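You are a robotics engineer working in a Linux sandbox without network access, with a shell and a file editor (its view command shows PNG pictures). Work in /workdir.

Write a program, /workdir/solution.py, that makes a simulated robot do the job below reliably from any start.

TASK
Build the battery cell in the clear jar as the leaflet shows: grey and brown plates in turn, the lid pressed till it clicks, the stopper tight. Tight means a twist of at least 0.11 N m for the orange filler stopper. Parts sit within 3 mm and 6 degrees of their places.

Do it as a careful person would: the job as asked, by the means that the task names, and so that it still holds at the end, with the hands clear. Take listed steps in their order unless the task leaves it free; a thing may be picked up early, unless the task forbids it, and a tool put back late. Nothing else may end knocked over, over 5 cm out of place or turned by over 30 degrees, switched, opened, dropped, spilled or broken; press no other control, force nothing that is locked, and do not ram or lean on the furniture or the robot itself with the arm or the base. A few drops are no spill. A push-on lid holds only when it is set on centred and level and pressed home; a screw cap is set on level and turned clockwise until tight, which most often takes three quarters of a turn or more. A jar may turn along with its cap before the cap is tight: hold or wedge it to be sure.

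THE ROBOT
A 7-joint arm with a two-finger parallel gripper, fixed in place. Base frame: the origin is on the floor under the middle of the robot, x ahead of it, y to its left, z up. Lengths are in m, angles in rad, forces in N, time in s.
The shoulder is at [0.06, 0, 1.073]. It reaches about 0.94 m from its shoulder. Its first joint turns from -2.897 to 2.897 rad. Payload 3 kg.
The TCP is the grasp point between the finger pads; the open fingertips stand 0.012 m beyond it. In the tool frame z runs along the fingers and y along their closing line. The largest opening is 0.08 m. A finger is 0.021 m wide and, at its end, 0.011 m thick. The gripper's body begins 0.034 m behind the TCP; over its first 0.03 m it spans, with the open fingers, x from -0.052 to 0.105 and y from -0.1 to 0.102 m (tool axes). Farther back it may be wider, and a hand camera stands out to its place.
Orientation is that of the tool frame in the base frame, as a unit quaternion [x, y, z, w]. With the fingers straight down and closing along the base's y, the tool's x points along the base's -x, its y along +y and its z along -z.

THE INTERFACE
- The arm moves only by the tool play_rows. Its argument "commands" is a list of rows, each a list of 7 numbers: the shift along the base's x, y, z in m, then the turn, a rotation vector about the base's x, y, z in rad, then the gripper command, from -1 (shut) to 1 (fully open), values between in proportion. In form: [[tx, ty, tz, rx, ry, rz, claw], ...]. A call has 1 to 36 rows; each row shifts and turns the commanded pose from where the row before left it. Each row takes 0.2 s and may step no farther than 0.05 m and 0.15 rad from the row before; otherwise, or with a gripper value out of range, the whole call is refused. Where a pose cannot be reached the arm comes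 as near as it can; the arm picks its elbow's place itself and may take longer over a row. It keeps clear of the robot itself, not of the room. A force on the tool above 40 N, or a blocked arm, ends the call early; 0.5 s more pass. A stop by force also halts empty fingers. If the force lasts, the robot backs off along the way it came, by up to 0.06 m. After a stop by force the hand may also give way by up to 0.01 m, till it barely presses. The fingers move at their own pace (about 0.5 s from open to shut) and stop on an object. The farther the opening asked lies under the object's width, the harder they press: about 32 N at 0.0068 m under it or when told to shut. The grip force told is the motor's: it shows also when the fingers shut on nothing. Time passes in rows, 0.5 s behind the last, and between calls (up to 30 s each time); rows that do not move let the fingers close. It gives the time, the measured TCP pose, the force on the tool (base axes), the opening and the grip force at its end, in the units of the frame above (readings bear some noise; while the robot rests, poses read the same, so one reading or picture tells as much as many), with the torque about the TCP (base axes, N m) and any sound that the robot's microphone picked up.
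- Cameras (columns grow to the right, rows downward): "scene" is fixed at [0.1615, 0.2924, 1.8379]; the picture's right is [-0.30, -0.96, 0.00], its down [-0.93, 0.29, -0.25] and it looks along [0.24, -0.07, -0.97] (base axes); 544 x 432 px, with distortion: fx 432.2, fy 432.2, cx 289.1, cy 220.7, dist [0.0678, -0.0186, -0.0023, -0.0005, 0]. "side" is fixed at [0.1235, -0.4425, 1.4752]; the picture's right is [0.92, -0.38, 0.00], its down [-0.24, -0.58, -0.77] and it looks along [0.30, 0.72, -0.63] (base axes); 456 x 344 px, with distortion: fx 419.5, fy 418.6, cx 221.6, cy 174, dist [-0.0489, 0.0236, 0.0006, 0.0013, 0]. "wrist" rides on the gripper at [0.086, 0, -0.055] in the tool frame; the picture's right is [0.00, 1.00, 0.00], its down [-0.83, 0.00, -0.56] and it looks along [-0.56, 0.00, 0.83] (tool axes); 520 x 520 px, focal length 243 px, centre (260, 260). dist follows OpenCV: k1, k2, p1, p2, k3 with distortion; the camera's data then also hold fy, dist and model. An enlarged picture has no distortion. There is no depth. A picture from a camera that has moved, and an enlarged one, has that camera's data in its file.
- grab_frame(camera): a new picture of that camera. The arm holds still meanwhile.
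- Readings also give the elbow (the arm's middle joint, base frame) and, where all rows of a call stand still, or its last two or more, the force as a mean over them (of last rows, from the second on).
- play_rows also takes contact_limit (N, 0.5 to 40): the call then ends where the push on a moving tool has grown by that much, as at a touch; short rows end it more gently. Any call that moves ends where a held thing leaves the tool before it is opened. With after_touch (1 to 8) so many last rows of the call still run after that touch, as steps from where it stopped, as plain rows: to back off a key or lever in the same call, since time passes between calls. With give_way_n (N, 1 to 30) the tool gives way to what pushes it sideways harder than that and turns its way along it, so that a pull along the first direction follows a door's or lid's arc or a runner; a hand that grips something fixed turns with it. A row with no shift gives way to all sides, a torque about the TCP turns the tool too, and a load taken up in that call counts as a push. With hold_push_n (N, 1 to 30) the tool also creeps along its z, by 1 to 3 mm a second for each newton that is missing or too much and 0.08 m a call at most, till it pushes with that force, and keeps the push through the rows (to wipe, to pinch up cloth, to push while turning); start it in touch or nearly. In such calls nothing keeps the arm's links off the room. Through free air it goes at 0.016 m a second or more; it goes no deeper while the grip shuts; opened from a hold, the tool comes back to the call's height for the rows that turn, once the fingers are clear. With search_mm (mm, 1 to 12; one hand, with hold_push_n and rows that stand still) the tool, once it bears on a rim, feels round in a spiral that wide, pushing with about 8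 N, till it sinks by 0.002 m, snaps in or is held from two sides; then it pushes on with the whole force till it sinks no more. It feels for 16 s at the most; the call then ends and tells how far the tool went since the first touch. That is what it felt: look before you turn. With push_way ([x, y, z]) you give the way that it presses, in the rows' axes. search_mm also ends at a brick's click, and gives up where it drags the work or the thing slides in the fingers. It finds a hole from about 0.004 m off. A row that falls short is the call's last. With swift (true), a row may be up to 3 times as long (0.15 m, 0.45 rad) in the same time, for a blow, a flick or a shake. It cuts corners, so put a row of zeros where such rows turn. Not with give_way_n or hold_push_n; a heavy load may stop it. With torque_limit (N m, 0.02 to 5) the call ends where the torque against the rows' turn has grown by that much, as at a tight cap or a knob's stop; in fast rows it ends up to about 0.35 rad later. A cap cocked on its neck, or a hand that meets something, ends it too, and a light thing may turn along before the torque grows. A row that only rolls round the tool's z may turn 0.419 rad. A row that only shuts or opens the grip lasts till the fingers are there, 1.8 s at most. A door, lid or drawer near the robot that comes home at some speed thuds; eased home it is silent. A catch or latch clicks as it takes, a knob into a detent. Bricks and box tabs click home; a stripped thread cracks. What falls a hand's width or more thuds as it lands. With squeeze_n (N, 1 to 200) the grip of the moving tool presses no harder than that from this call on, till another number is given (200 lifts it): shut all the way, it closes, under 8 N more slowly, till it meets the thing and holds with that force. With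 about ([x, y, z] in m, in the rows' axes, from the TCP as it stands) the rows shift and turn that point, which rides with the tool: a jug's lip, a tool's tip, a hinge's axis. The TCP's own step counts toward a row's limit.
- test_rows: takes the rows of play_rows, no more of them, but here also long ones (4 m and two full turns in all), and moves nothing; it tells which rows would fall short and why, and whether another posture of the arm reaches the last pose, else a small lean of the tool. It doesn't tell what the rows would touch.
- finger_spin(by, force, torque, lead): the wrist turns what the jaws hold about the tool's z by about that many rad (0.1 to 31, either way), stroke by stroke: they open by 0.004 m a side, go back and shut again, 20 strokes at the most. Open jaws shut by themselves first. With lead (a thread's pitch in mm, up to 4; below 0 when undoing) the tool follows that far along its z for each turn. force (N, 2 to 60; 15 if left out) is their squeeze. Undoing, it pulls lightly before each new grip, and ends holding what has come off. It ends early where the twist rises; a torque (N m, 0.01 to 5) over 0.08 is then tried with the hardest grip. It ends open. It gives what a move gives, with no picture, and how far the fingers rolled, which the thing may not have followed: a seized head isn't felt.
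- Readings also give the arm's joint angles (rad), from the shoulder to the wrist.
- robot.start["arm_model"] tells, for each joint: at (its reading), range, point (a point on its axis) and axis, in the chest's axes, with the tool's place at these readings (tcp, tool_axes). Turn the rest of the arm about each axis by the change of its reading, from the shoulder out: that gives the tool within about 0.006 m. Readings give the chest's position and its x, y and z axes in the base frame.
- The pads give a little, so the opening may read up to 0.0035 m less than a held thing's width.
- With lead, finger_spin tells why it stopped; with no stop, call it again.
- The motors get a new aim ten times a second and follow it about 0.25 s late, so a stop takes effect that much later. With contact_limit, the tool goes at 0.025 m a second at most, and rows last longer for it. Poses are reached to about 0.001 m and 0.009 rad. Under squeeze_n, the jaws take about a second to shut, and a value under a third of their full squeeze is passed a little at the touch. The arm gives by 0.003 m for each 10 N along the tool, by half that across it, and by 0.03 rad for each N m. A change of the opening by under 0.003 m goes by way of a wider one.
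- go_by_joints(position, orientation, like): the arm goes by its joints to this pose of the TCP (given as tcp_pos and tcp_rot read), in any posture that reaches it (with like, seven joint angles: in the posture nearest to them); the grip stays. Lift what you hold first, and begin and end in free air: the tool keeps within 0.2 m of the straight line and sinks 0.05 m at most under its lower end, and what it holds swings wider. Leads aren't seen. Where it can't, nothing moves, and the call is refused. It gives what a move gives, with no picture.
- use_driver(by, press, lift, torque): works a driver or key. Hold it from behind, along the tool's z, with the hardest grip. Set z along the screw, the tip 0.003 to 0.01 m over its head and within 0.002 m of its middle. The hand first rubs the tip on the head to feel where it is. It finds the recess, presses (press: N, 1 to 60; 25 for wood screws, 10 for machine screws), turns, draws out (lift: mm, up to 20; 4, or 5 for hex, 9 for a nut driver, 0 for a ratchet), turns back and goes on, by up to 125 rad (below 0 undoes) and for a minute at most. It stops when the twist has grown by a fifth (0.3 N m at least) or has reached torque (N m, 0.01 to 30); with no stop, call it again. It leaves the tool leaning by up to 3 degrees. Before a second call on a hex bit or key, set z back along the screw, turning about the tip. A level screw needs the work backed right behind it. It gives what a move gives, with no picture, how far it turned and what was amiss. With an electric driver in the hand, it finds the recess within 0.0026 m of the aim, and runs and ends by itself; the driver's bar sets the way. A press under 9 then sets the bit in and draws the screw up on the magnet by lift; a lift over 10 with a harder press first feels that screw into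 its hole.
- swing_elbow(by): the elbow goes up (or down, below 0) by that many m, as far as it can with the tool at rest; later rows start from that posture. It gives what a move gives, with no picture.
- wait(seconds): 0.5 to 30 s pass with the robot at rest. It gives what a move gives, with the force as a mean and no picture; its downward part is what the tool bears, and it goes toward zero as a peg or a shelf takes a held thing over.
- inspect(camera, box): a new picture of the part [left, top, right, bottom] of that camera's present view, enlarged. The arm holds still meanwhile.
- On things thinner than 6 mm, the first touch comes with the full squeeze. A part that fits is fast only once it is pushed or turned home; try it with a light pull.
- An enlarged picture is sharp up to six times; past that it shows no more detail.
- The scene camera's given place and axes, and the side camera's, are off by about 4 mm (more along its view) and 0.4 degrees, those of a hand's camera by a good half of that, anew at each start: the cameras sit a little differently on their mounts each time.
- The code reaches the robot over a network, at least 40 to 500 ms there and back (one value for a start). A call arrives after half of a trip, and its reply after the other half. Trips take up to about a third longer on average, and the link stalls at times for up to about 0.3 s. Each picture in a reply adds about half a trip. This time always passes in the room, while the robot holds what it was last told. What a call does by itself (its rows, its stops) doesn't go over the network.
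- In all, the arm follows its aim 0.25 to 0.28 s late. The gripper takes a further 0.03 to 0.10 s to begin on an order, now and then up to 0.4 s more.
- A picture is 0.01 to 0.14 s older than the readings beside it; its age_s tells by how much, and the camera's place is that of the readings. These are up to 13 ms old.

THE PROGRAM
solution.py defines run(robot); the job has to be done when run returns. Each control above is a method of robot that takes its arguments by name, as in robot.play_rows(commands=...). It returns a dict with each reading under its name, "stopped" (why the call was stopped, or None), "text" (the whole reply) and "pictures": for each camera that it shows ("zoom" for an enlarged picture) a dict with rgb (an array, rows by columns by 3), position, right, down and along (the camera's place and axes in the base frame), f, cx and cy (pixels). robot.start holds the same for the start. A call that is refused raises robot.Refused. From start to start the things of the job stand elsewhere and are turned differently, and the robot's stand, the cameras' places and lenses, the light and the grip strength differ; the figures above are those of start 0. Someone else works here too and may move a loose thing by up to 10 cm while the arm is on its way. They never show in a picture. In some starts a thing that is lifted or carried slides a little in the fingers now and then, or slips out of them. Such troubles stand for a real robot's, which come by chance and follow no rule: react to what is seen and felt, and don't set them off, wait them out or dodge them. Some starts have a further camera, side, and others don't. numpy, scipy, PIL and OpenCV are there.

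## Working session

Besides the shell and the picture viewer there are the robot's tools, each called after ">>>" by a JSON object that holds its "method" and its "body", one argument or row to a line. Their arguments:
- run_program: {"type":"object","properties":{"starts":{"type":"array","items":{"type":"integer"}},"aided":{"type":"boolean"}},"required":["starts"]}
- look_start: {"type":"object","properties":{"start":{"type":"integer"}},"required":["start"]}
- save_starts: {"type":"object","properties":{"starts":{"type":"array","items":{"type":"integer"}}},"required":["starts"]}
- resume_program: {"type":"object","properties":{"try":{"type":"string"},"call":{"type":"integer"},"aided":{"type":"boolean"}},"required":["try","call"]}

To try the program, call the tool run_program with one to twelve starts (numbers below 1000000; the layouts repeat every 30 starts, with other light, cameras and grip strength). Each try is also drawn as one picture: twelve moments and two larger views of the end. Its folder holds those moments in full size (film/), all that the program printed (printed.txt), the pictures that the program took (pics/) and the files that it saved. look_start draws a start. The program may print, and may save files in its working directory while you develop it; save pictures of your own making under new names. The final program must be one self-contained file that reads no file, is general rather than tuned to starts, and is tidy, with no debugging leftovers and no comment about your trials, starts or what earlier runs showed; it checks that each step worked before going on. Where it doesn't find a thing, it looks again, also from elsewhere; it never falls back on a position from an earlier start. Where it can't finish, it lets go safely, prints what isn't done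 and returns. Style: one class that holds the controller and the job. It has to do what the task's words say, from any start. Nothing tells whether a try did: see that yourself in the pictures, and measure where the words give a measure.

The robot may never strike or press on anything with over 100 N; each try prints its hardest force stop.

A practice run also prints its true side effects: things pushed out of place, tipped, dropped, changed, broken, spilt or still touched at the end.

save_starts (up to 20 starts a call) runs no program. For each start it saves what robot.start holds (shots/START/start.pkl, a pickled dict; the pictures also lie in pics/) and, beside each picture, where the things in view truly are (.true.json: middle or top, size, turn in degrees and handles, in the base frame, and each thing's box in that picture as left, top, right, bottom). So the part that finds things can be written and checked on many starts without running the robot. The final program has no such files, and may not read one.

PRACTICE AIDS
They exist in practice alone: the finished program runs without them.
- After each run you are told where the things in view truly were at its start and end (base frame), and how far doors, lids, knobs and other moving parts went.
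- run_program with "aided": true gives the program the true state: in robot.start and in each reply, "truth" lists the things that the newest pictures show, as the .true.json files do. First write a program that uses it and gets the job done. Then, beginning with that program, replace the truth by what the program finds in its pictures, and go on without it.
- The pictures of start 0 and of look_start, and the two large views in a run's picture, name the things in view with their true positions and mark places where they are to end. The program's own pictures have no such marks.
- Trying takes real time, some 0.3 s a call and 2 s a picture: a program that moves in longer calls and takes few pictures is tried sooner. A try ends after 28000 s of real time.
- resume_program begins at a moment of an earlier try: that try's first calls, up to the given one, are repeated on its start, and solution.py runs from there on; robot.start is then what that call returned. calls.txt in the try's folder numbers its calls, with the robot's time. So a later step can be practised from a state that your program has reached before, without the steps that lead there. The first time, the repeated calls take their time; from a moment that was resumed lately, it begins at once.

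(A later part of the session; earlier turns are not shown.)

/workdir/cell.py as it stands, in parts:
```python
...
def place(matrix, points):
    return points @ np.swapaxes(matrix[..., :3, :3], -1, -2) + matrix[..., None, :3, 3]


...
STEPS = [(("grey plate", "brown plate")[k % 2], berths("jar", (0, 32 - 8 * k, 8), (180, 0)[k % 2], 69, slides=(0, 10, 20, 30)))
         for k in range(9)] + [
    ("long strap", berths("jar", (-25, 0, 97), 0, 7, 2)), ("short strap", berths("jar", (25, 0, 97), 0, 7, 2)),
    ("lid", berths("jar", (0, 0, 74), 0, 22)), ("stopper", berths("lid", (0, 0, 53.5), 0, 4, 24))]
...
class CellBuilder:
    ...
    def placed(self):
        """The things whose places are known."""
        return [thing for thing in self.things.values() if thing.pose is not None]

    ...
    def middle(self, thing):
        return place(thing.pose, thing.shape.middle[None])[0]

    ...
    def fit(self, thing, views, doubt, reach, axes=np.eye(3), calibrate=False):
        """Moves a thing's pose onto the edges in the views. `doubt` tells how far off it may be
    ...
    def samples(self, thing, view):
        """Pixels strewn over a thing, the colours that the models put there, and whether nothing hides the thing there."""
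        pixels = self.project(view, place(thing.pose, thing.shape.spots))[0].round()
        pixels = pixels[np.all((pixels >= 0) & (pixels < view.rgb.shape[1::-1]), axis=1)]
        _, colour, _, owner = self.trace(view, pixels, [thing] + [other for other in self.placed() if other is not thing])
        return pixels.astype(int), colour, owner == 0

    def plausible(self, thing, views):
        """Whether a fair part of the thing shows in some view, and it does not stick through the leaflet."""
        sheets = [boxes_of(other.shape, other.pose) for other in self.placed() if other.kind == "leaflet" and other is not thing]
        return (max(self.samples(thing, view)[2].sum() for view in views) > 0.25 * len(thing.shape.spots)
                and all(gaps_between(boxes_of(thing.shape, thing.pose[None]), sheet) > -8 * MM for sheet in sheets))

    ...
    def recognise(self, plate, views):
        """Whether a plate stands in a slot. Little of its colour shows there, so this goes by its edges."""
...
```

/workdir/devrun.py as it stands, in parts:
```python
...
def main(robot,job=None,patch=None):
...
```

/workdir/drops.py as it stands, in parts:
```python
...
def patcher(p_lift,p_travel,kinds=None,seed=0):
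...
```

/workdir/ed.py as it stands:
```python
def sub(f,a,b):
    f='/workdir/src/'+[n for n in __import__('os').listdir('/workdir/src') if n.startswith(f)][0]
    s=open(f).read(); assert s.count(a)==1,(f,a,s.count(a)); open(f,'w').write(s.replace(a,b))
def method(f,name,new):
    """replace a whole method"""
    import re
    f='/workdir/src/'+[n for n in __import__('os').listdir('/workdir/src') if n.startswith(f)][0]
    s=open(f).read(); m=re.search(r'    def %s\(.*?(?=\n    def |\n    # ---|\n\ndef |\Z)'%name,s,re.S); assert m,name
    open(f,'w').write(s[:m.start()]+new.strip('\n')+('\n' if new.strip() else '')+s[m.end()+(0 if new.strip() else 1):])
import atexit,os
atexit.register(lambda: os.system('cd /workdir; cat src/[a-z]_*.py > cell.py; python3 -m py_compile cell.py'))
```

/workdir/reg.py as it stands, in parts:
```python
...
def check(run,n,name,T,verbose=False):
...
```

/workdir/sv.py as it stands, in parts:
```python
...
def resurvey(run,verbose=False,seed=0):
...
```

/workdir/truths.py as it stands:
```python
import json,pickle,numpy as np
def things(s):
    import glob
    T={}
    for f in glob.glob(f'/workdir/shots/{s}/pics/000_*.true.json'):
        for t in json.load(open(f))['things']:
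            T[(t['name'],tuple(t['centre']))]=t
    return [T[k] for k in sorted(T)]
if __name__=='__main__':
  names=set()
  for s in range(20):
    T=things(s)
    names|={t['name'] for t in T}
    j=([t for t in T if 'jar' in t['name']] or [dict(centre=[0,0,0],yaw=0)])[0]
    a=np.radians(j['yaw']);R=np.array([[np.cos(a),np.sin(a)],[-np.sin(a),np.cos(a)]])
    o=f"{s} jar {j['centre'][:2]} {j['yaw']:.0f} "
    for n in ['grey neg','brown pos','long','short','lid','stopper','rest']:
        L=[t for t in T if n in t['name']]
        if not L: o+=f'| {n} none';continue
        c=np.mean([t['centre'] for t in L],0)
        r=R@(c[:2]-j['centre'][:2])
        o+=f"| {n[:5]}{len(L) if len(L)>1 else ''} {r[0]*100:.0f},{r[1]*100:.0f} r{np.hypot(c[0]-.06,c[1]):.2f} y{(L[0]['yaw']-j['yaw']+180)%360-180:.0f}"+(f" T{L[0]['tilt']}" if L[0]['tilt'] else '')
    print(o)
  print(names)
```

View /tmp/a.png

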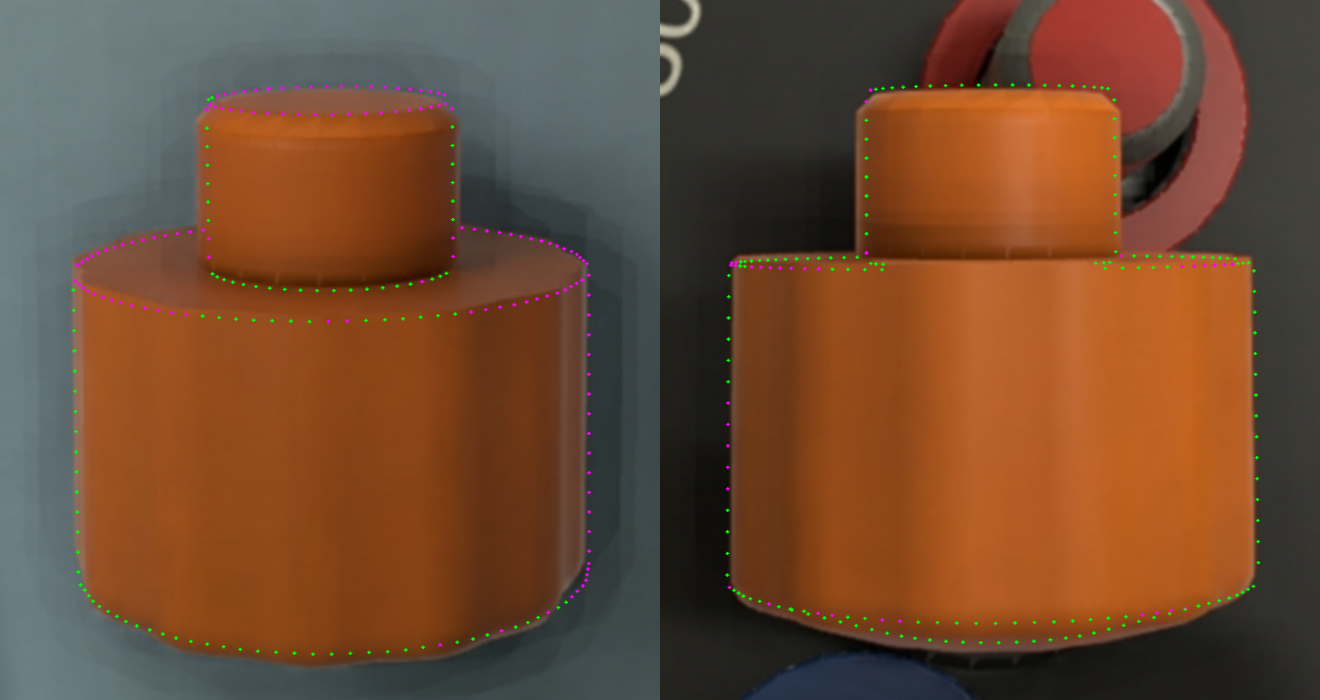

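```bash
cd /workdir; cat > /tmp/t2.py <<'EOF'
from ed import *
method('e','plausible','''    def plausible(self, thing, views):
        """Whether a fair part of the thing shows in some view, and it is not behind the leaflet."""
        for other in self.placed():
            x, y, _ = place(np.linalg.inv(other.pose), self.middle(thing)[None])[0]
            if other.kind == "leaflet" and other is not thing and y > 0 and abs(x) < other.shape.corners[:, 0].max() + 0.03:
                return False
        return max(self.samples(thing, view)[2].sum() for view in views) > 0.25 * len(thing.shape.spots)
''')
EOF
python3 - < /tmp/t2.py; cat > /tmp/t.py <<'EOF'
from reg import *
from sv import resurvey
if os.environ['PART']=='0': print(check('025_start45',54,'brown plate 3',5))
for k,run in enumerate(sorted(glob.glob('runs/02[045]_start*'))):
    if k%2==int(os.environ['PART']): resurvey(run[5:])
EOF
(PART=0 OMP_NUM_THREADS=1 timeout 570 python3 - < /tmp/t.py > /tmp/r0 2>&1 &  sleep 2; PART=1 OMP_NUM_THREADS=1 timeout 570 python3 - < /tmp/t.py > /tmp/r1 2>&1; wait); cat /tmp/r0 /tmp/r1
```

```text
ok
020_start30 brown r 0.64 2 | grey ra 0.55 3 | base 0.73 2 | lid 0.59 2 | stopper 0.78 1 | rest 0.85 0 | short s 0.74 2 | long st 0.60 2
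020_start39 brown r 0.72 2 | grey ra 0.77 4 | base 0.80 3 | lid 0.63 2 | stopper 0.79 1 | rest 0.84 0 | short s 0.61 2 | long st 0.69 2
020_start48 brown r 0.71 2 | grey ra 0.79 4 | base 0.75 3 | lid 0.61 3 | stopper 0.74 2 | rest 0.85 0 | short s 0.71 3 | long st 0.65 3
024_start34 brown r 0.64 2 | grey ra 0.59 5 | base 0.70 3 | lid 0.54 1 | stopper 0.75 1 | rest 0.79 0 | short s 0.71 1 | long st 0.51 4
024_start36 brown r 0.77 1 | grey ra 0.70 2 | base 0.82 2 | lid 0.59 2 | stopper 0.77 2 | rest 0.86 0 | short s 0.65 1 | long st 0.74 2
024_start40 brown r 0.73 2 | grey ra 0.76 4 | base 0.76 3 | lid 0.65 2 | stopper 0.81 1 | rest 0.87 2 | short s 0.76 0 | long st 0.72 2
025_start33 brown r 0.64 1 | grey ra 0.72 1 | base 0.76 1 | lid 0.58 3 | stopper 0.80 1 | rest 0.84 1 | short s 0.62 2 | long st 0.62 1
025_start45 brown r 0.65 4 | grey ra 0.70 2 | base 0.73 3 | lid 0.57 4 | stopper 0.79 3 | rest 0.79 0 | short s 0.57 2 | long st 0.62 3
020_start37 brown r 0.71 2 | grey ra 0.72 2 | base 0.74 1 | lid 0.49 3 | stopper 0.67 3 | rest 0.79 0 | short s 0.47 3 | long st 0.59 3
020_start42 brown r 0.67 3 | grey ra 0.55 1 | base 0.70 3 | lid 0.60 3 | stopper 0.74 3 | rest 0.80 0 | short s 0.60 3 | long st 0.55 4
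020_start49 brown r 0.61 2 | grey ra 0.66 6 | base 0.72 4 | lid 0.59 2 | stopper 0.67 2 | rest 0.81 0 | short s 0.62 2 | long st 0.74 2
024_start35 brown r 0.73 2 | grey ra 0.71 5 | base 0.76 3 | lid 0.60 2 | stopper 0.80 3 | rest 0.82 0 | short s 0.79 1 | long st 0.73 3
024_start38 brown r 0.74 3 | grey ra 0.67 2 | base 0.75 2 | lid 0.58 2 | stopper 0.71 3 | rest 0.83 1 | short s 0.49 2 | long st 0.66 2
024_start43 brown r 0.61 2 | grey ra 0.71 4 | base 0.72 3 | lid 0.58 3 | stopper 0.77 2 | rest 0.83 0 | short s 0.72 2 | long st 0.67 4
025_start44 brown r 0.70 4 | grey ra 0.70 3 | base 0.77 3 | lid 0.58 2 | stopper 0.80 1 | rest 0.87 2 | short s 0.66 2 | long st 0.63 3
025_start47 brown r 0.72 1 | grey ra 0.63 1 | base 0.78 1 | lid 0.66 1 | stopper 0.79 1 | rest 0.86 0 | short s 0.70 1 | long st 0.59 2
```

```bash
cd /workdir; cat > solution.py <<'EOF'
import sys; sys.path.insert(0,'/workdir')
import devrun, drops
def job(c,m):
    m.STEPS[2:7]=[]
    c.run()
def run(robot): devrun.main(robot,job,patch=drops.patcher(.3,.6))
EOF
python3 -c "import off"
```

```text
(no output)
```

>>> {"method": "run_program", "body": {
  "starts": [61,62,65,66]
}}

```text
start 61: the program ran to its end; ended at 1582 s after 414 calls; force stops 0; side effects: cl plate3 was dropped, not set down; cl plate2 was dropped, not set down; cl plate8 was dropped, not set down; picture: runs/026_start61/film.png
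truly, at the start (base frame, m): grey negative plate middle [0.078, 0.669, 0.794], turned -63.0 degrees; grey negative plate middle [0.113, 0.688, 0.794], turned -63.0 degrees; grey negative plate middle [0.149, 0.706, 0.794], turned -63.0 degrees; grey negative plate middle [0.184, 0.724, 0.794], turned -63.0 degrees; grey negative plate middle [0.22, 0.743, 0.794], turned -63.0 degrees; long post strap middle [0.076, 0.513, 0.758], turned -110.0 degrees; brown positive plate middle [0.476, 0.358, 0.794], turned -33.0 degrees; brown positive plate middle [0.498, 0.391, 0.794], turned -33.0 degrees; brown positive plate middle [0.52, 0.425, 0.794], turned -33.0 degrees; brown positive plate middle [0.541, 0.458, 0.794], turned -33.0 degrees; short post strap middle [0.442, 0.256, 0.758], turned -17.0 degrees; black cell lid middle [0.39, 0.659, 0.767], turned 154.0 degrees; orange filler stopper middle [0.381, 0.434, 0.754], turned -148.0 degrees; clear cell jar middle [0.29, 0.502, 0.792], turned -45.0 degrees; vent rest middle [0.449, 0.548, 0.748], turned -45.0 degrees; brown plate board middle [0.509, 0.408, 0.753], turned -33.0 degrees
truly, at the end (base frame, m): grey negative plate middle [0.079, 0.67, 0.794], turned -63.0 degrees; grey negative plate middle [0.144, 0.716, 0.793], turned -63.0 degrees; grey negative plate middle [0.271, 0.678, 0.758], turned 35.0 degrees; grey negative plate middle [0.312, 0.525, 0.808], turned -45.0 degrees; grey negative plate middle [0.263, 0.644, 0.756], turned 156.0 degrees; long post strap middle [0.076, 0.513, 0.758], turned -110.0 degrees; brown positive plate middle [0.306, 0.518, 0.808], turned -45.0 degrees; brown positive plate middle [0.273, 0.484, 0.808], turned -45.0 degrees; brown positive plate middle [0.52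, 0.425, 0.794], turned -33.0 degrees; brown positive plate middle [0.541, 0.458, 0.794], turned -33.0 degrees; short post strap middle [0.442, 0.256, 0.758], turned -17.0 degrees; black cell lid middle [0.39, 0.659, 0.767], turned 154.0 degrees; orange filler stopper middle [0.381, 0.434, 0.754], turned -148.0 degrees; clear cell jar middle [0.289, 0.502, 0.792], turned -45.0 degrees

start 62: the program ran to its end; ended at 567 s after 194 calls; force stops 0; side effects: none; picture: runs/026_start62/film.png
truly, at the start (base frame, m): grey negative plate middle [0.447, 0.362, 0.794], turned -66.0 degrees; grey negative plate middle [0.484, 0.378, 0.794], turned -66.0 degrees; grey negative plate middle [0.52, 0.395, 0.794], turned -66.0 degrees; grey negative plate middle [0.557, 0.411, 0.794], turned -66.0 degrees; grey negative plate middle [0.593, 0.427, 0.794], turned -66.0 degrees; long post strap middle [0.322, 0.304, 0.758], turned 81.0 degrees; brown positive plate middle [0.399, -0.014, 0.794], turned -112.0 degrees; brown positive plate middle [0.436, -0.029, 0.794], turned -112.0 degrees; brown positive plate middle [0.474, -0.044, 0.794], turned -112.0 degrees; brown positive plate middle [0.511, -0.058, 0.794], turned -112.0 degrees; short post strap middle [0.528, -0.215, 0.758], turned 38.0 degrees; black cell lid middle [0.607, 0.219, 0.767], turned 83.0 degrees; orange filler stopper middle [0.705, -0.05, 0.754], turned -1.0 degrees; grey plate board middle [0.52, 0.395, 0.753], turned -66.0 degrees
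truly, at the end (base frame, m): grey negative plate middle [0.493, 0.151, 0.808], turned -90.0 degrees; grey negative plate middle [0.484, 0.378, 0.794], turned -66.0 degrees; grey negative plate middle [0.52, 0.395, 0.794], turned -66.0 degrees; grey negative plate middle [0.557, 0.411, 0.794], turned -66.0 degrees; grey negative plate middle [0.593, 0.427, 0.794], turned -66.0 degrees; long post strap middle [0.322, 0.304, 0.758], turned 81.0 degrees; brown positive plate middle [0.485, 0.163, 0.808], turned -89.0 degrees; brown positive plate middle [0.438, -0.029, 0.794], turned -112.0 degrees; brown positive plate middle [0.474, -0.044, 0.794], turned -112.0 degrees; brown positive plate middle [0.511, -0.058, 0.794], turned -112.0 degrees; short post strap middle [0.528, -0.215, 0.758], turned 38.0 degrees; black cell lid middle [0.607, 0.219, 0.767], turned 83.0 degrees; orange filler stopper middle [0.705, -0.05, 0.754], turned -1.0 degrees; clear cell jar middle [0.46, 0.15, 0.792], turned -90.0 degrees; vent rest middle [0.605, 0.07, 0.748], turned -90.0 degrees; brown plate board middle [0.455, -0.036, 0.753], turned -112.0 degrees

start 65: the program ran to its end; ended at 2001 s after 1201 calls; force stops 0; side effects: cl plate3 was dropped, not set down; cl plate4 was dropped, not set down; cl plate1 was dropped, not set down; picture: runs/026_start65/film.png
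truly, at the start (base frame, m): grey negative plate middle [0.38, 0.384, 0.794], turned -82.0 degrees; grey negative plate middle [0.419, 0.39, 0.794], turned -82.0 degrees; grey negative plate middle [0.459, 0.396, 0.794], turned -82.0 degrees; grey negative plate middle [0.499, 0.401, 0.794], turned -82.0 degrees; grey negative plate middle [0.538, 0.407, 0.794], turned -82.0 degrees; long post strap middle [0.46, 0.53, 0.758], turned 96.0 degrees; brown positive plate middle [0.388, -0.046, 0.794], turned -56.0 degrees; brown positive plate middle [0.421, -0.024, 0.794], turned -56.0 degrees; brown positive plate middle [0.455, -0.002, 0.794], turned -56.0 degrees; brown positive plate middle [0.488, 0.02, 0.794], turned -56.0 degrees; short post strap middle [0.364, -0.239, 0.758], turned 142.0 degrees; black cell lid middle [0.633, -0.018, 0.767], turned -113.0 degrees; orange filler stopper middle [0.678, 0.219, 0.754], turned 171.0 degrees; brown plate board middle [0.438, -0.013, 0.753], turned -56.0 degrees; clear cell jar middle [0.46, 0.2, 0.792], turned -90.0 degrees; vent rest middle [0.605, 0.12, 0.748], turned -90.0 degrees
truly, at the end (base frame, m): grey negative plate middle [0.492, 0.2, 0.808], turned -90.0 degrees; grey negative plate middle [0.435, 0.308, 0.796], turned -82.0 degrees; grey negative plate middle [0.416, 0.389, 0.794], turned -81.0 degrees; grey negative plate middle [0.459, 0.401, 0.768], turned -100.0 degrees; grey negative plate middle [0.538, 0.407, 0.794], turned -81.0 degrees; long post strap middle [0.46, 0.53, 0.758], turned 96.0 degrees; brown positive plate middle [0.553, 0.094, 0.754], turned 41.0 degrees; brown positive plate middle [0.483, 0.2, 0.808], turned -90.0 degrees; brown positive plate middle [0.435, 0.2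, 0.808], turned -90.0 degrees; brown positive plate middle [0.488, 0.02, 0.794], turned -56.0 degrees; short post strap middle [0.364, -0.239, 0.758], turned 142.0 degrees; black cell lid middle [0.633, -0.018, 0.767], turned -113.0 degrees; orange filler stopper middle [0.678, 0.219, 0.754], turned 171.0 degrees; clear cell jar middle [0.46, 0.2, 0.792], turned -90.0 degrees; vent rest middle [0.606, 0.12, 0.748], turned -90.0 degrees; brown plate board middle [0.438, -0.013, 0.753], turned -57.0 degrees

start 66: the program ran to its end; ended at 2415 s after 714 calls; force stops 0; side effects: cl plate7 was dropped, not set down; cl plate2 was dropped, not set down; cl lid was dropped, not set down; picture: runs/026_start66/film.png
truly, at the start (base frame, m): grey negative plate middle [-0.016, 0.672, 0.794], turned -58.0 degrees; grey negative plate middle [0.018, 0.693, 0.794], turned -58.0 degrees; grey negative plate middle [0.052, 0.714, 0.794], turned -58.0 degrees; grey negative plate middle [0.086, 0.735, 0.794], turned -58.0 degrees; grey negative plate middle [0.12, 0.757, 0.794], turned -58.0 degrees; long post strap middle [0.133, 0.613, 0.758], turned -66.0 degrees; brown positive plate middle [0.262, 0.351, 0.794], turned -79.0 degrees; brown positive plate middle [0.301, 0.359, 0.794], turned -79.0 degrees; brown positive plate middle [0.34, 0.367, 0.794], turned -79.0 degrees; brown positive plate middle [0.38, 0.374, 0.794], turned -79.0 degrees; short post strap middle [0.562, 0.451, 0.758], turned 143.0 degrees; black cell lid middle [0.286, 0.742, 0.767], turned -137.0 degrees; orange filler stopper middle [0.09, 0.549, 0.754], turned -147.0 degrees; brown plate board middle [0.321, 0.363, 0.753], turned -79.0 degrees; clear cell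 jar middle [0.255, 0.537, 0.792], turned -45.0 degrees
truly, at the end (base frame, m): grey negative plate middle [0.277, 0.56, 0.808], turned -45.0 degrees; grey negative plate middle [0.232, 0.515, 0.808], turned -45.0 degrees; grey negative plate middle [0.052, 0.714, 0.794], turned -58.0 degrees; grey negative plate middle [0.086, 0.735, 0.794], turned -58.0 degrees; grey negative plate middle [0.12, 0.757, 0.794], turned -58.0 degrees; long post strap middle [0.23, 0.56, 0.867], turned -45.0 degrees; brown positive plate middle [0.25, 0.55, 0.808], turned -48.0 degrees; brown positive plate middle [0.271, 0.555, 0.808], turned -45.0 degrees; brown positive plate middle [0.34, 0.367, 0.794], turned -79.0 degrees; brown positive plate middle [0.237, 0.521, 0.808], turned -45.0 degrees; short post strap middle [0.272, 0.521, 0.867], turned 135.0 degrees; black cell lid middle [0.313, 0.814, 0.767], turned 43.0 degrees; orange filler stopper middle [0.09, 0.549, 0.754], turned -147.0 degrees; clear cell jar middle [0.254, 0.537, 0.792], turned -45.0 degrees; brown plate board middle [0.321, 0.363, 0.753], turned -79.0 degrees
```

```bash
cd /workdir; ./sm 026 110 45; wc -l src/*.py cell.py
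```

```text
== 026_start61
[19|158] INJECT grey plate 5 3 4 [ 67.1 692.  866.5];the grey plate 5 slipped out of the fingers.;[28|241] INJECT grey plate 4 7 12 [221.8 627.6 964.2];the grey plate 4 slipped out of the fingers.;[37|330] INJECT grey plate 3 6 9 [267.5 604.8 957.2];the grey plate 3 slipped out of the fingers.;[50|444] INJECT brown plate 1 2 4 [496.8 343.3 856.3];the brown plate 1 slipped out of the fingers.;[64|531] INJECT brown plate 2 3 12 [517.  377.2 983. ];[64|533] HEARD thud;the brown plate 2 slipped out of the fingers.;[78|616] INJECT grey plate 1 8 13 [251.6 595.9 997.3];[78|618] HEARD thud;the grey plate 1 slipped out of the fingers.;15 the grey plate 1 can't be taken as it lies.;Giving up, as the grey plate 1 can't be taken as it lies. Not done: the grey plate, the long strap, the short ;real 2019 cpu 844;
== 026_start62
[16|124] INJECT grey plate 5 4 4 [438.2 385.9 877.6];the grey plate 5 slipped out of the fingers.;[30|205] INJECT brown plate 1 10 11 [483.7 124.1 963.2];the brown plate 1 slipped out of the fingers.;the brown plate 1 is not to be seen.;there is no place to look from.;[55|479] INJECT brown plate 2 8 11 [485.5 116.2 990.8];the hand met something (stopped in row 4: the force on the tool changed by as much as was asked; the commanded;3 the hand met something (stopped in row 3: the force on the tool changed by as much as was asked; the commanded;the hand met something (stopped in row 4: the force on the tool changed by as much as was asked; the commanded;2 the hand met something (stopped in row 3: the force on the tool changed by as much as was asked; the commanded;the hand met something (stopped in row 2: the force on the tool changed by as much as was asked; the commanded;5 the hand met something (stopped in row 3: the force on the tool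 changed by as much as was asked; the commanded;Giving up, as the hand met something (stopped in row 3: the force on the tool changed by as much as was asked;;real 754 cpu 261;
== 026_start65
[16|121] INJECT grey plate 5 3 4 [376.3 408.7 866. ];the grey plate 5 slipped out of the fingers.;[30|202] INJECT brown plate 1 8 13 [475.6  93.4 986.5];the brown plate 1 slipped out of the fingers.;[39|284] INJECT brown plate 2 10 12 [485.3 176.1 982.6];the brown plate 2 slipped out of the fingers.;[48|334] INJECT brown plate 3 2 10 [470.  -23.1 932.3];the brown plate 3 slipped out of the fingers.;[68|452] INJECT grey plate 4 7 11 [433.3 273.8 984. ];the grey plate 4 slipped out of the fingers.;[77|531] INJECT grey plate 3 3 11 [454.3 420.1 981.5];[77|533] HEARD thud;the grey plate 3 slipped out of the fingers.;the grey plate 2 is not where it was.;[95|698] INJECT grey plate 2 7 9 [500.1 427.6 915.5];the grey plate 2 slipped out of the fingers.;12 the grey plate 2 does not go into its place.;Giving up, as the grey plate 2 does not go into its place. Not done: the grey plate, the long strap, the short;6 the grey plate 2 does not go into its place.;real 3304 cpu 469;
== 026_start66
[16|121] STOPPED stopped in row 5: the held thing left the tool; the commanded pose is now the measured one;the grey plate 5 slipped out of the fingers.;[30|215] INJECT brown plate 1 8 11 [294.  503.  986.6];the brown plate 1 slipped out of the fingers.;4 it found no way there; nothing moved.;[87|811] INJECT brown plate 2 2 4 [306.1 333.2 853.7];the brown plate 2 slipped out of the fingers.;7 the brown plate 4 is not where it was.;[153|1291] INJECT brown plate 4 9 10 [256.8 503.8 959.5];the brown plate 4 slipped out of the fingers.;[162|1347] INJECT grey plate 4 12 13 [212.6 531.6 961.4];the grey plate 4 slipped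 out of the fingers.;[170|1391] INJECT long strap 3 3 [132.3 613.1 803. ];the long strap slipped out of the fingers.;[184|1496] INJECT short strap 3 3 [561.6 451.1 800.5];the short strap slipped out of the fingers.;[199|1609] INJECT lid 13 21 [275.7 634.7 977.1];the lid slipped out of the fingers.;15 the lid can't be taken as it lies.;Giving up, as the lid can't be taken as it lies. Not done: the lid, the stopper, tightening the stopper.;real 3024 cpu 1237;
   175 src/a_geo.py
   156 src/b_models.py
   220 src/c_init.py
   233 src/d_see.py
   306 src/e_find.py
   435 src/f_job.py
  1525 cell.py
  3050 total
```

```bash
cd /workdir; cat src/f_job.py
```

```text
    # ------------------------------------------------------------------ planning grasps

    def strain(self, tools, thing, opening, width):
        """How awkward it is to come to these tool poses and to leave them, with the fingers open and with them
        shut to `width`; infinite where it can't be done."""
        others = self.obstacles([thing])
        cost = np.full(len(tools), np.inf)
        which = np.flatnonzero(self.hand_gaps(tools, opening, self.table_box()) > 0.3 * MM)
        room = np.full(len(tools), 0.05)
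        for back, gape in ((0, opening), (0, width), (0.02, opening), (0.045, opening), (HOVER, opening)):
            room[which] = np.minimum(room[which], self.hand_gaps(tools[which] @ pose(-Z * back), gape, others))
            which = which[room[which] > 1.5 * MM]
        if len(which):
            stations = np.concatenate([tools[which], tools[which] @ pose(-Z * HOVER), shifted(tools[which], Z * HOVER)])
            joints, reachable = self.inverse(stations)
            reachable &= self.arm_gaps(joints, tuple(np.concatenate(pair) for pair in zip(others, self.table_box()))) > 0.005
            joints = joints.reshape(3, -1, 7)
            reachable = reachable.reshape(3, -1).all(0) & (np.ptp(joints, axis=0).max(1) < 1)
            tilt = np.arccos(np.clip(-tools[which, 2, 2], -1, 1))
            cost[which] = np.where(reachable, (tilt / (25 * DEG)) ** 2 + (tilt / (50 * DEG)) ** 4 + ((joints[0, :, 6] + 0.4) / 2.5) ** 2
                                   + 3 * np.maximum(1 - room[which] / 0.015, 0) ** 2, np.inf)
        return cost

    def grip_costs(self, thing, grips, places, taking):
        """The strain of taking the thing, or of letting go of it, by each grip in each of these poses."""
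        costs = np.zeros((len(grips), len(places)))
        gapes = np.array([(g.opening if taking else g.release, g.width) for g in grips])
        for gape in np.unique(gapes, axis=0):
            which = np.flatnonzero((gapes == gape).all(1))
            tools = np.array([at @ (grips[k].take if taking else grips[k].tool) for k in which for at in places])
            costs[which] = self.strain(tools, thing, *gape).reshape(len(which), -1)
        return costs

    def best_pair(self, thing, grips, costs, berths):
        """Of grips with their costs so far, and berths for the thing, the cheapest pair: (cost, grip, berth)."""
        best = (np.inf, None, None)
        order = np.argsort(costs)[:np.isfinite(costs).sum() if berths else 0]
        extra = np.array([berth.cost for berth in berths])
        for some in np.array_split(order, len(order) * len(berths) // 200 + 1):
            if len(some) and costs[some[0]] + extra.min() + 0.2 < best[0]:
                total = self.grip_costs(thing, [grips[k] for k in some], [self.where(berth) for berth in berths], False)
                total += costs[some, None] + extra
                row, column = np.unravel_index(total.argmin(), total.shape)
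                best = min(best, (total[row, column], grips[some[row]], berths[column]), key=lambda entry: entry[0])
        return best

    def takes(self, thing):
        """The grips for a thing as it lies, and what each of them costs. After mishaps, chance varies the choice."""
        grips, costs = [], []
        for more in (GRIPS[thing.kind], SPARE_GRIPS[thing.kind]):
            if more and min(costs, default=np.inf) > AWKWARD:
                grips += more
                costs += list(self.grip_costs(thing, more, [thing.pose], True)[:, 0] + [g.cost for g in more])
        return grips, costs + self.random.uniform(0, 1.5 * min(thing.losses, 4), len(costs))

    def hemmed_in(self, stopper):
        """Whether the stopper is easier to take now than when the finished cell stands beside it."""
        if stopper.pose is None or np.linalg.norm(self.middle(stopper) - self.middle(self.things["jar"])) > 0.2:
            return False
        parts = [thing for thing in self.things.values() if thing.kind in GRIPS and thing is not stopper]
        poses, seats = [part.pose for part in parts], dict(STEPS)
        for part in parts:
            part.pose = self.where(seats[part.kind][0])
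        later = self.takes(stopper)[1].min()
        for part, at in zip(parts, poses):
            part.pose = at
        self.log("hemmed", later, later > AWKWARD and self.takes(stopper)[1].min())
        return later > AWKWARD and self.takes(stopper)[1].min() < later - 1

    def free_spots(self, thing):
        """A few points on the table with much room round them."""
        points = np.array([[*(self.shoulder[:2] + radius * np.array([np.cos(bearing), np.sin(bearing)])), self.table]
                           for radius in np.arange(0.36, 0.72, 0.03) for bearing in self.work + np.arange(-1, 1, 0.06)])
        rims = points[:, None] + np.vstack([ROUND, np.negative(ROUND)]) * (thing.shape.radius + 0.03)
        bare = np.zeros(rims.shape[:2], bool)
        for view in self.table_views:
            column, row = np.moveaxis(self.project(view, rims)[0].clip(-1, len(view.rgb)).astype(int) + 1, -1, 0)
            bare |= np.pad(self.chances(view.rgb)[..., TABLE], 1)[row, column] > 0.8
        frames, halves = self.obstacles([thing])
        local = np.einsum("bij,nbi->nbj", frames[:, :3, :3], points[:, None] - frames[:, :3, 3])
        room = np.linalg.norm(np.maximum(np.abs(local) - halves, 0), axis=-1).min(1) - thing.shape.radius
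        merit = np.minimum(room, 0.1) - 0.1 * np.linalg.norm(points - self.things["base"].pose[:3, 3], axis=1)
        spots = []
        for k in np.argsort(-merit):
            if bare[k].all() and room[k] > 0.02 and all(np.linalg.norm(points[k] - spot) > 0.14 for spot in spots):
                spots.append(points[k])
        return spots[:3]

    def stands(self, thing, seats):
        """Berths in which a part can be set down to be taken anew, each with the cost of going on from there."""
        stands = self.free_slots(thing)
        for spot, rest, yaw in product(self.free_spots(thing), RESTS[thing.kind][:2], np.arange(0, 360, 30) * DEG):
            at = pose(turn=Z * yaw) @ pose(turn=rest)
            at[:3, 3] = spot - [*(at[:2, :3] @ thing.shape.middle), place(at, thing.shape.corners)[:, 2].min() - 1.5 * MM]
            stands.append(SimpleNamespace(host="base", at=np.linalg.inv(self.things["base"].pose) @ at, depth=0, slide=0))
        seat_costs = self.grip_costs(thing, GRIPS[thing.kind], [self.where(seat) for seat in seats[::len(seats) // 8 + 1]], False).min(1)
        order = np.argsort(seat_costs + [g.cost for g in GRIPS[thing.kind]])[:80]
        grips = [GRIPS[thing.kind][k] for k in order]
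        if stands:
            costs = self.grip_costs(thing, grips, [self.where(stand) for stand in stands], True)
            for stand, cost in zip(stands, (costs.T + seat_costs[order] + [g.cost for g in grips]).min(1)):
                stand.cost = DETOUR + min(cost, self.random.uniform(40, 50))
        return stands

    def plan(self, thing, grips, costs, seats, aside):
        """The best grip and the berth to go to with it: a seat, unless a detour is easier or the thing is to go `aside`."""
        best = self.best_pair(thing, grips, costs, [] if aside else seats)
        if best[0] > costs.min() + DETOUR + 3:
            best = min(best, self.best_pair(thing, grips, costs, self.stands(thing, seats)), key=lambda entry: entry[0])
        self.log("plan", thing.name, round(best[0], 2), best[1] and (round(best[1].width, 4), best[1].tool[:3, 2], best[2].host))
        return best[1:]

    def choose(self, parts, seats, aside):
        """The part to take next and its grip: one that lies about goes first, unless it has proved hard to take."""
        def turn(thing):
            if thing.rack:
                return 3 + np.linalg.norm(self.middle(thing) - self.shoulder)
            return thing.losses if np.linalg.norm((self.middle(thing) - self.middle(self.things["jar"]))[:2]) > 0.07 else 0

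        for thing in sorted(parts, key=turn):
            chosen, _ = self.plan(thing, *self.takes(thing), seats, aside)
            if chosen:
                return thing, chosen
        self.lose(parts[0], "can't be taken as it lies")

    # ------------------------------------------------------------------ handling parts

    def hold(self, thing, at, hang=False):
        """Notes that the fingers are shut on a thing, which sits so in the tool's frame."""
        self.opening, thing.rack, thing.done = 0.0, None, False
        self.held = SimpleNamespace(thing=thing, at=at, width=self.width, misses=0, squeezes=list(LOOSE_SQUEEZES) * hang)

    def pick(self, thing, chosen):
        """Takes hold of a thing, looking at it twice on the way, and lifts it clear."""
        self.opening = chosen.opening
        self.travel(thing.pose @ chosen.take @ pose(-Z * HOVER))
        view = self.confirm(thing, spread(4, 0.5, 1, 4), 8 * MM)
        if view:
            self.move(thing.pose @ chosen.take @ pose(-Z * 0.028), 0.005, contact_limit=8)
        if not view or not self.confirm(thing, spread(1, 0.5, 1, 1), 3 * MM, [view]):
            self.lose(thing, "is not where it was")
        target = thing.pose @ chosen.take
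        self.follow([target @ pose(-Z * back) for back in np.linspace(0.026, 0, 8)], contact_limit=5)
        if 1.3 * MM < self.off(target) < 3.5 * MM:
            self.follow([target], contact_limit=5)
        if self.off(target) < 3.5 * MM:
            if chosen.feel.any():
                self.follow(self.line(self.tool, shifted(target, thing.pose[:3, :3] @ chosen.feel), 0.5 * MM), contact_limit=3)
            self.set_opening(0)
        self.log("grip", thing.name, self.width, difference(target, self.tool) / spread(1, 1, 1, 1))
        if not max(chosen.width - 4 * MM, MM) < self.width < chosen.width + 2.5 * MM:
            self.back_off(chosen.opening)
            self.lose(thing, "is not between the fingers")
        self.hold(thing, pose(turn=Z * chosen.twist) @ np.linalg.inv(self.tool) @ thing.pose, chosen.hang)
        self.held.at[1, 3] -= place(self.held.at, chosen.centre[None])[0, 1]
        heights = np.array([shifted(self.tool, Z * rise) for rise in np.arange(0.035, 0.16, 0.01)])
        clear = gaps_between(boxes_of(thing.shape, heights @ self.held.at), self.obstacles([thing])) > 0.02
        self.move(heights[clear.argmax()], 0.012)

    def swung_poses(self, thing, view):
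        """The likeliest few poses, by colour, into which the held thing may have slid or swung."""
        maps = [self.evidence(view, [other for other in self.placed() if other is not thing])]
        seats = self.held.at[None]
        for scale in (1, 0.3, 0.1):
            steps = self.random.normal(size=(3000, 6)) * [5 * MM, 0, 7 * MM, 0, 0.9, 0] * scale
            tries = nudged(np.eye(4), steps, 0.008 * Z) @ self.random.choice(seats, len(steps))
            scores = self.colour_score(thing.shape, self.tool @ tries, maps, by_pixels=True)[0]
            seats = tries[fittest(place(tries, thing.shape.middle[None])[:, 0], scores, 4 * MM, 30 if scale > 0.1 else 4)]
        return self.tool @ seats

    def measure_held(self, host=None, wide=False):
        """Finds how the held thing sits between the fingers, and follows the thing that it is to go into.
        That it has slid is believed only if the picture bears this out well."""
        thing = self.held.thing
        view = self.look(thing, 0.1 if wide else 0.02)
        closing = self.tool[:3, 1]
        sideways = unit(np.cross(closing, -Z))
        axes = np.column_stack([sideways, closing, np.cross(sideways, closing)])
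        before, found = self.tool @ self.held.at, []
        starts = [(before, False, 2.5 * MM), (before, True, 12 * MM)]
        starts += [(start, True, 5 * MM) for start in self.swung_poses(thing, view)] if wide else []
        for thing.pose, slid, reach in starts:
            doubt = spread(0.3, 0.4, 0.5, 0.5) + slid * np.array([1.5 * MM, 0.3 * MM, 6 * MM, 0.5 * DEG, 3 * DEG, DEG])
            support = self.fit(thing, [view], doubt, reach, axes)
            found.append((support - slid * max(0.05, (0.8 - support) / 2), thing.pose))
        merit, thing.pose = max(found, key=lambda entry: entry[0])
        share = self.judge(thing, [view])
        self.log("held", thing.name, [round(f[0], 2) for f in found], round(share, 2), (difference(before, thing.pose).reshape(2, 3) @ axes).ravel() / spread(1, 1, 1, 1))
        if merit < 0.25 or (not wide and (merit < 0.4 or share < 0.6)):
            thing.pose = before
            if not wide:
                return self.measure_held(host, True)
        self.held.at = np.linalg.inv(self.tool) @ thing.pose
        if host in self.things and host != "base":
            self.refit(self.things[host], view)

    def go_over_free_spot(self):
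        """Takes the held part to just over a free spot of the table, with the hand upright."""
        thing = self.held.thing
        tools = np.array([pose(spot, Z * yaw) @ DOWN for spot in self.free_spots(thing) for yaw in np.arange(0, 360, 30) * DEG])
        if len(tools) == 0:
            raise RuntimeError("there is no free spot on the table")
        tools[:, 2, 3] += max(place(self.held.at, thing.shape.corners)[:, 2].max(), 0.012) + 0.006
        self.travel(tools[self.strain(tools, thing, self.held.width + RELEASE, self.held.width).argmin()])

    def lay_down(self):
        """Lets go of the held part on the table, as it is."""
        thing = self.held.thing
        self.go_over_free_spot()
        self.follow(self.line(self.tool, shifted(self.tool, -Z * 0.008), MM), contact_limit=3)
        self.back_off(self.held.width + APPROACH)
        self.lose(thing, "had to be laid down")

    def let_hang(self):
        """Lifts the held part off a free spot with the grip eased, so that it swings upright."""
        thing = self.held.thing
        self.go_over_free_spot()
        self.squeeze(self.held.squeezes.pop(0))
        self.move(shifted(self.tool, Z * (self.table + 0.115 - self.tool[2, 3])), 0.005)
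        self.squeeze(200)
        swing = np.arctan2(self.held.at[0, 2], -self.held.at[2, 2])
        thing.pose = self.tool @ nudged(np.eye(4), np.r_[0, 0, 0, Y * swing], 0.008 * Z) @ self.held.at
        self.held.at = np.linalg.inv(self.tool) @ thing.pose
        self.measure_held(wide=True)
        self.measure_held()

    def lower(self, berth):
        """Lowers the held thing into a berth by feel, trying a little to each side. True once it is there."""
        thing, depth = self.held.thing, berth.depth
        enough = 1.5 * MM if berth.host == "jar" else 3.5 * MM

        def tool_at(height, aside=np.zeros(3)):
            return shifted(self.where(berth) @ pose(aside), Z * height) @ np.linalg.inv(self.held.at)

        def left():
            return (thing.pose - self.where(berth))[2, 3]

        self.travel(tool_at(depth + 0.025))
        for aside in np.array([(0, 0, 0), (0, 0, 0), (0, 1, 0), (0, -1, 0), (1, 0, 0), (-1, 0, 0)]) * MM:
            self.measure_held(berth.host)
            self.move(tool_at(depth + 0.005, aside), 0.005, contact_limit=8)
            if thing.kind == "stopper":
                self.squeeze(4)  # so that it can settle on its thread without prying at the lid
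            for limit in (3, 5) if thing.kind == "stopper" else (6, 12, 16):
                heights = [left()]
                while heights[-1] > -3 * MM:
                    heights.append(heights[-1] - (5 * MM if 9 * MM < heights[-1] < depth - 8 * MM else 1.5 * MM))
                self.follow([tool_at(height, aside) for height in heights[1:]], contact_limit=limit)
                self.log("lower", thing.name, limit, round(left() / MM, 1), self.force, self.sounds)
                if left() > enough:
                    self.measure_held()
                if left() < enough:
                    return True
                if left() > depth - 4 * MM:
                    break
            if thing.kind == "stopper" and self.follow(self.line(self.tool, shifted(self.tool, Z * 5 * MM), 0.5 * MM), contact_limit=4):
                return True  # its thread has caught
            self.move(shifted(self.tool, Z * (depth + 0.02 - left())), 0.008)
        return False

    def snapped(self):
        """Whether the lid was heard to snap on, and not to pop off since."""
        return self.sounds.rfind("snap") > self.sounds.rfind("pop")

    def press_home(self):
        """Presses down on the lid until it snaps."""
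        for limit in (15, 25, 30):
            if not self.snapped():
                self.follow(self.line(self.tool, shifted(self.tool, -Z * 0.012), MM), contact_limit=limit)
                self.log("press", limit, self.tool[2, 3], self.force, self.sounds)

    def back_off(self, opening):
        """Opens the fingers and draws them back."""
        self.held = None
        self.set_opening(opening)
        self.move(self.tool @ pose(-Z * 0.045), 0.015)

    def set_down(self, berth):
        """Puts the held thing into a berth, lets go of it and looks where it is."""
        thing = self.held.thing
        if not self.lower(berth):
            self.held.misses += 1
            raise RuntimeError(f"the {thing.name} does not go into its place")
        if thing.kind == "lid" and berth.host == "jar":
            self.press_home()
        self.back_off(self.held.width + RELEASE)
        thing.pose = shifted(thing.pose, -Z * berth.slide)
        if not self.confirm(thing, spread(1.5, 1.5, 1.5, 1.5), 4 * MM):
            self.lose(thing, "did not stay where it was put")

    def seated(self, thing, seats):
        """Whether the thing's pose is that of a seat."""
        errors = [difference(self.where(seat) @ pose(thing.shape.middle), thing.pose @ pose(thing.shape.middle))
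                  for seat in seats if not seat.slide]
        error = min(errors, key=lambda e: abs(e[5]))
        if np.linalg.norm(error[:3]) < 0.02:
            self.log("seated", thing.name, error / spread(1, 1, 1, 1))
        if thing.kind == "lid":
            return self.snapped()
        if thing.kind == "stopper":
            return np.linalg.norm(error[:2]) < 4 * MM and error[2] < 4 * MM and np.linalg.norm(error[3:5]) < 10 * DEG
        return np.linalg.norm(error[:3]) < 2.8 * MM and np.linalg.norm(error[3:5]) < 4 * DEG and abs(error[5]) < 5.5 * DEG

    # ------------------------------------------------------------------ the job

    def put(self, seats, aside):
        """Brings the held part to a seat, or else to where it can be taken anew."""
        self.measure_held()
        while self.held.squeezes and self.held.at[2, 2] > -np.cos(33 * DEG):
            self.let_hang()
        holding = SimpleNamespace(tool=np.linalg.inv(self.held.at), width=self.held.width, release=self.held.width + RELEASE)
        _, berth = self.plan(self.held.thing, [holding], np.zeros(1), seats, aside)
        if berth:
            self.set_down(berth)
        else:
            self.lay_down()

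    def advance(self, kind, seats, aside):
        """Does the next thing that brings a part of this kind nearer to its seat, or `aside`. True once one is there."""
        parts = [thing for thing in self.things.values() if thing.kind == kind and not thing.done]
        if not self.held:
            for thing in parts:
                if thing.pose is None:
                    self.search(thing, seats)
                if not aside and self.seated(thing, seats):
                    thing.done = True
                    return True
            if kind == "stopper" and not self.study(parts[0]):
                return False
            if aside and not self.hemmed_in(parts[0]):
                return True
            self.pick(*self.choose(parts, seats, aside))
        self.put(seats, aside or self.held.misses == 2)
        return False

    def persist(self, step, *arguments):
        """Repeats a step until it reports success."""
        trouble = "it did not succeed"
        for _ in range(ATTEMPTS):
            try:
                if step(*arguments):
                    return
            except (RuntimeError, self.robot.Refused) as error:
                trouble = str(error)
                if self.collisions >= COLLISIONS:
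                    break
                print(f"Trying again, as {trouble}.")
        raise RuntimeError(trouble)

    def straddle(self, height, ways):
        """Brings the open fingers down round the stopper, to a height in the lid's frame, closing along that of the
        `ways` which leaves the wrist room to turn."""
        tools = self.things["lid"].pose @ np.array([g.tool for way in ways for g in grip((0, 0, height / MM), way, 0, 0)])
        self.opening = STOPPER_WIDTH + APPROACH
        costs = self.strain(tools, self.things["stopper"], self.opening, self.opening) + 5 * (self.inverse(tools)[0][:, 6] - SPIN_START) ** 2
        self.travel(tools[costs.argmin()] @ pose(-Z * 0.035), 0.6 * MM)
        self.move(tools[costs.argmin()], 0.005, 0.6 * MM, contact_limit=6)

    def press_lid_again(self):
        """Snaps a lid that has come loose on again, with a finger on either side of the stopper."""
        self.straddle(58 * MM, [Y])
        self.press_home()
        self.back_off(self.opening)
        self.confirm(self.things["lid"], spread(1, 2, 1, 1), 4 * MM)
        if not self.snapped():
            raise RuntimeError("the lid does not snap on")

    def stopper_height(self):
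        return (self.things["stopper"].pose - self.things["lid"].pose)[2, 3]

    def spin(self, by, **options):
        """Turns the stopper, holding it so high that the fingers pass over the posts, and measures it anew.
        Returns whether the twist rose."""
        stopper = self.things["stopper"]
        self.straddle(self.stopper_height() + 28.5 * MM, ROUND)
        reply = self.note(self.robot.finger_spin(by=by, lead=PITCH * np.sign(by), **options))
        self.log("spin", reply["stopped"], reply["fingers rolled"], self.joints)
        self.back_off(self.opening)
        if not self.confirm(stopper, spread(1, 4, 1, 1), 7 * MM) or not self.seated(stopper, STEPS[-1][1]):
            stopper.done = False
            self.lose(stopper, "is not on the filler neck")
        self.log("height", self.stopper_height())
        return "twist" in str(reply["stopped"])

    def tighten(self):
        """Screws the stopper in. True once it has gone down its thread and the twist has risen, with the lid on.
        A stopper that binds too early is turned back, and so is one that got tight on a loose lid."""
        if not self.things["stopper"].done:
            self.persist(self.advance, *STEPS[-1], False)
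        if not self.snapped():
            self.press_lid_again()
        if not self.spin(20, torque=TWIST):
            return False
        if not self.snapped():
            self.press_lid_again()
            self.spin(-1)
        elif self.stopper_height() > SCREWED_DOWN:
            self.spin(-2 * np.pi)
        else:
            return True

    def withdraw(self):
        """Sets down what the hand still holds, and takes the hand away from the work."""
        if self.held:
            self.put(dict(STEPS)[self.held.thing.kind], True)
        else:
            self.set_opening(max(self.width, self.opening))
            self.travel(pose(self.shoulder + [0.42 * np.cos(self.work), 0.42 * np.sin(self.work), 0.07], Z * self.work) @ DOWN, 0.01)
            return True

    def log(self, *words):
        pass

    def run(self):
        to_do = [f"the {kind}" for kind, _ in STEPS] + ["tightening the stopper"]
        try:
            self.persist(self.survey)
            for kind, seats in STEPS:
                if not self.snapped() and self.hemmed_in(self.things["stopper"]):
                    self.persist(self.advance, *STEPS[-1], True)
                self.persist(self.advance, kind, seats, False)
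                to_do.pop(0)
            self.persist(self.tighten)
            print("The cell is built.")
        except RuntimeError as trouble:
            print(f"Giving up, as {trouble}. Not done: {', '.join(to_do)}.")
        try:
            self.persist(self.withdraw)
        except RuntimeError as trouble:
            print(f"The hand could not be cleared, as {trouble}.")


def run(robot):
    CellBuilder(robot).run()
```

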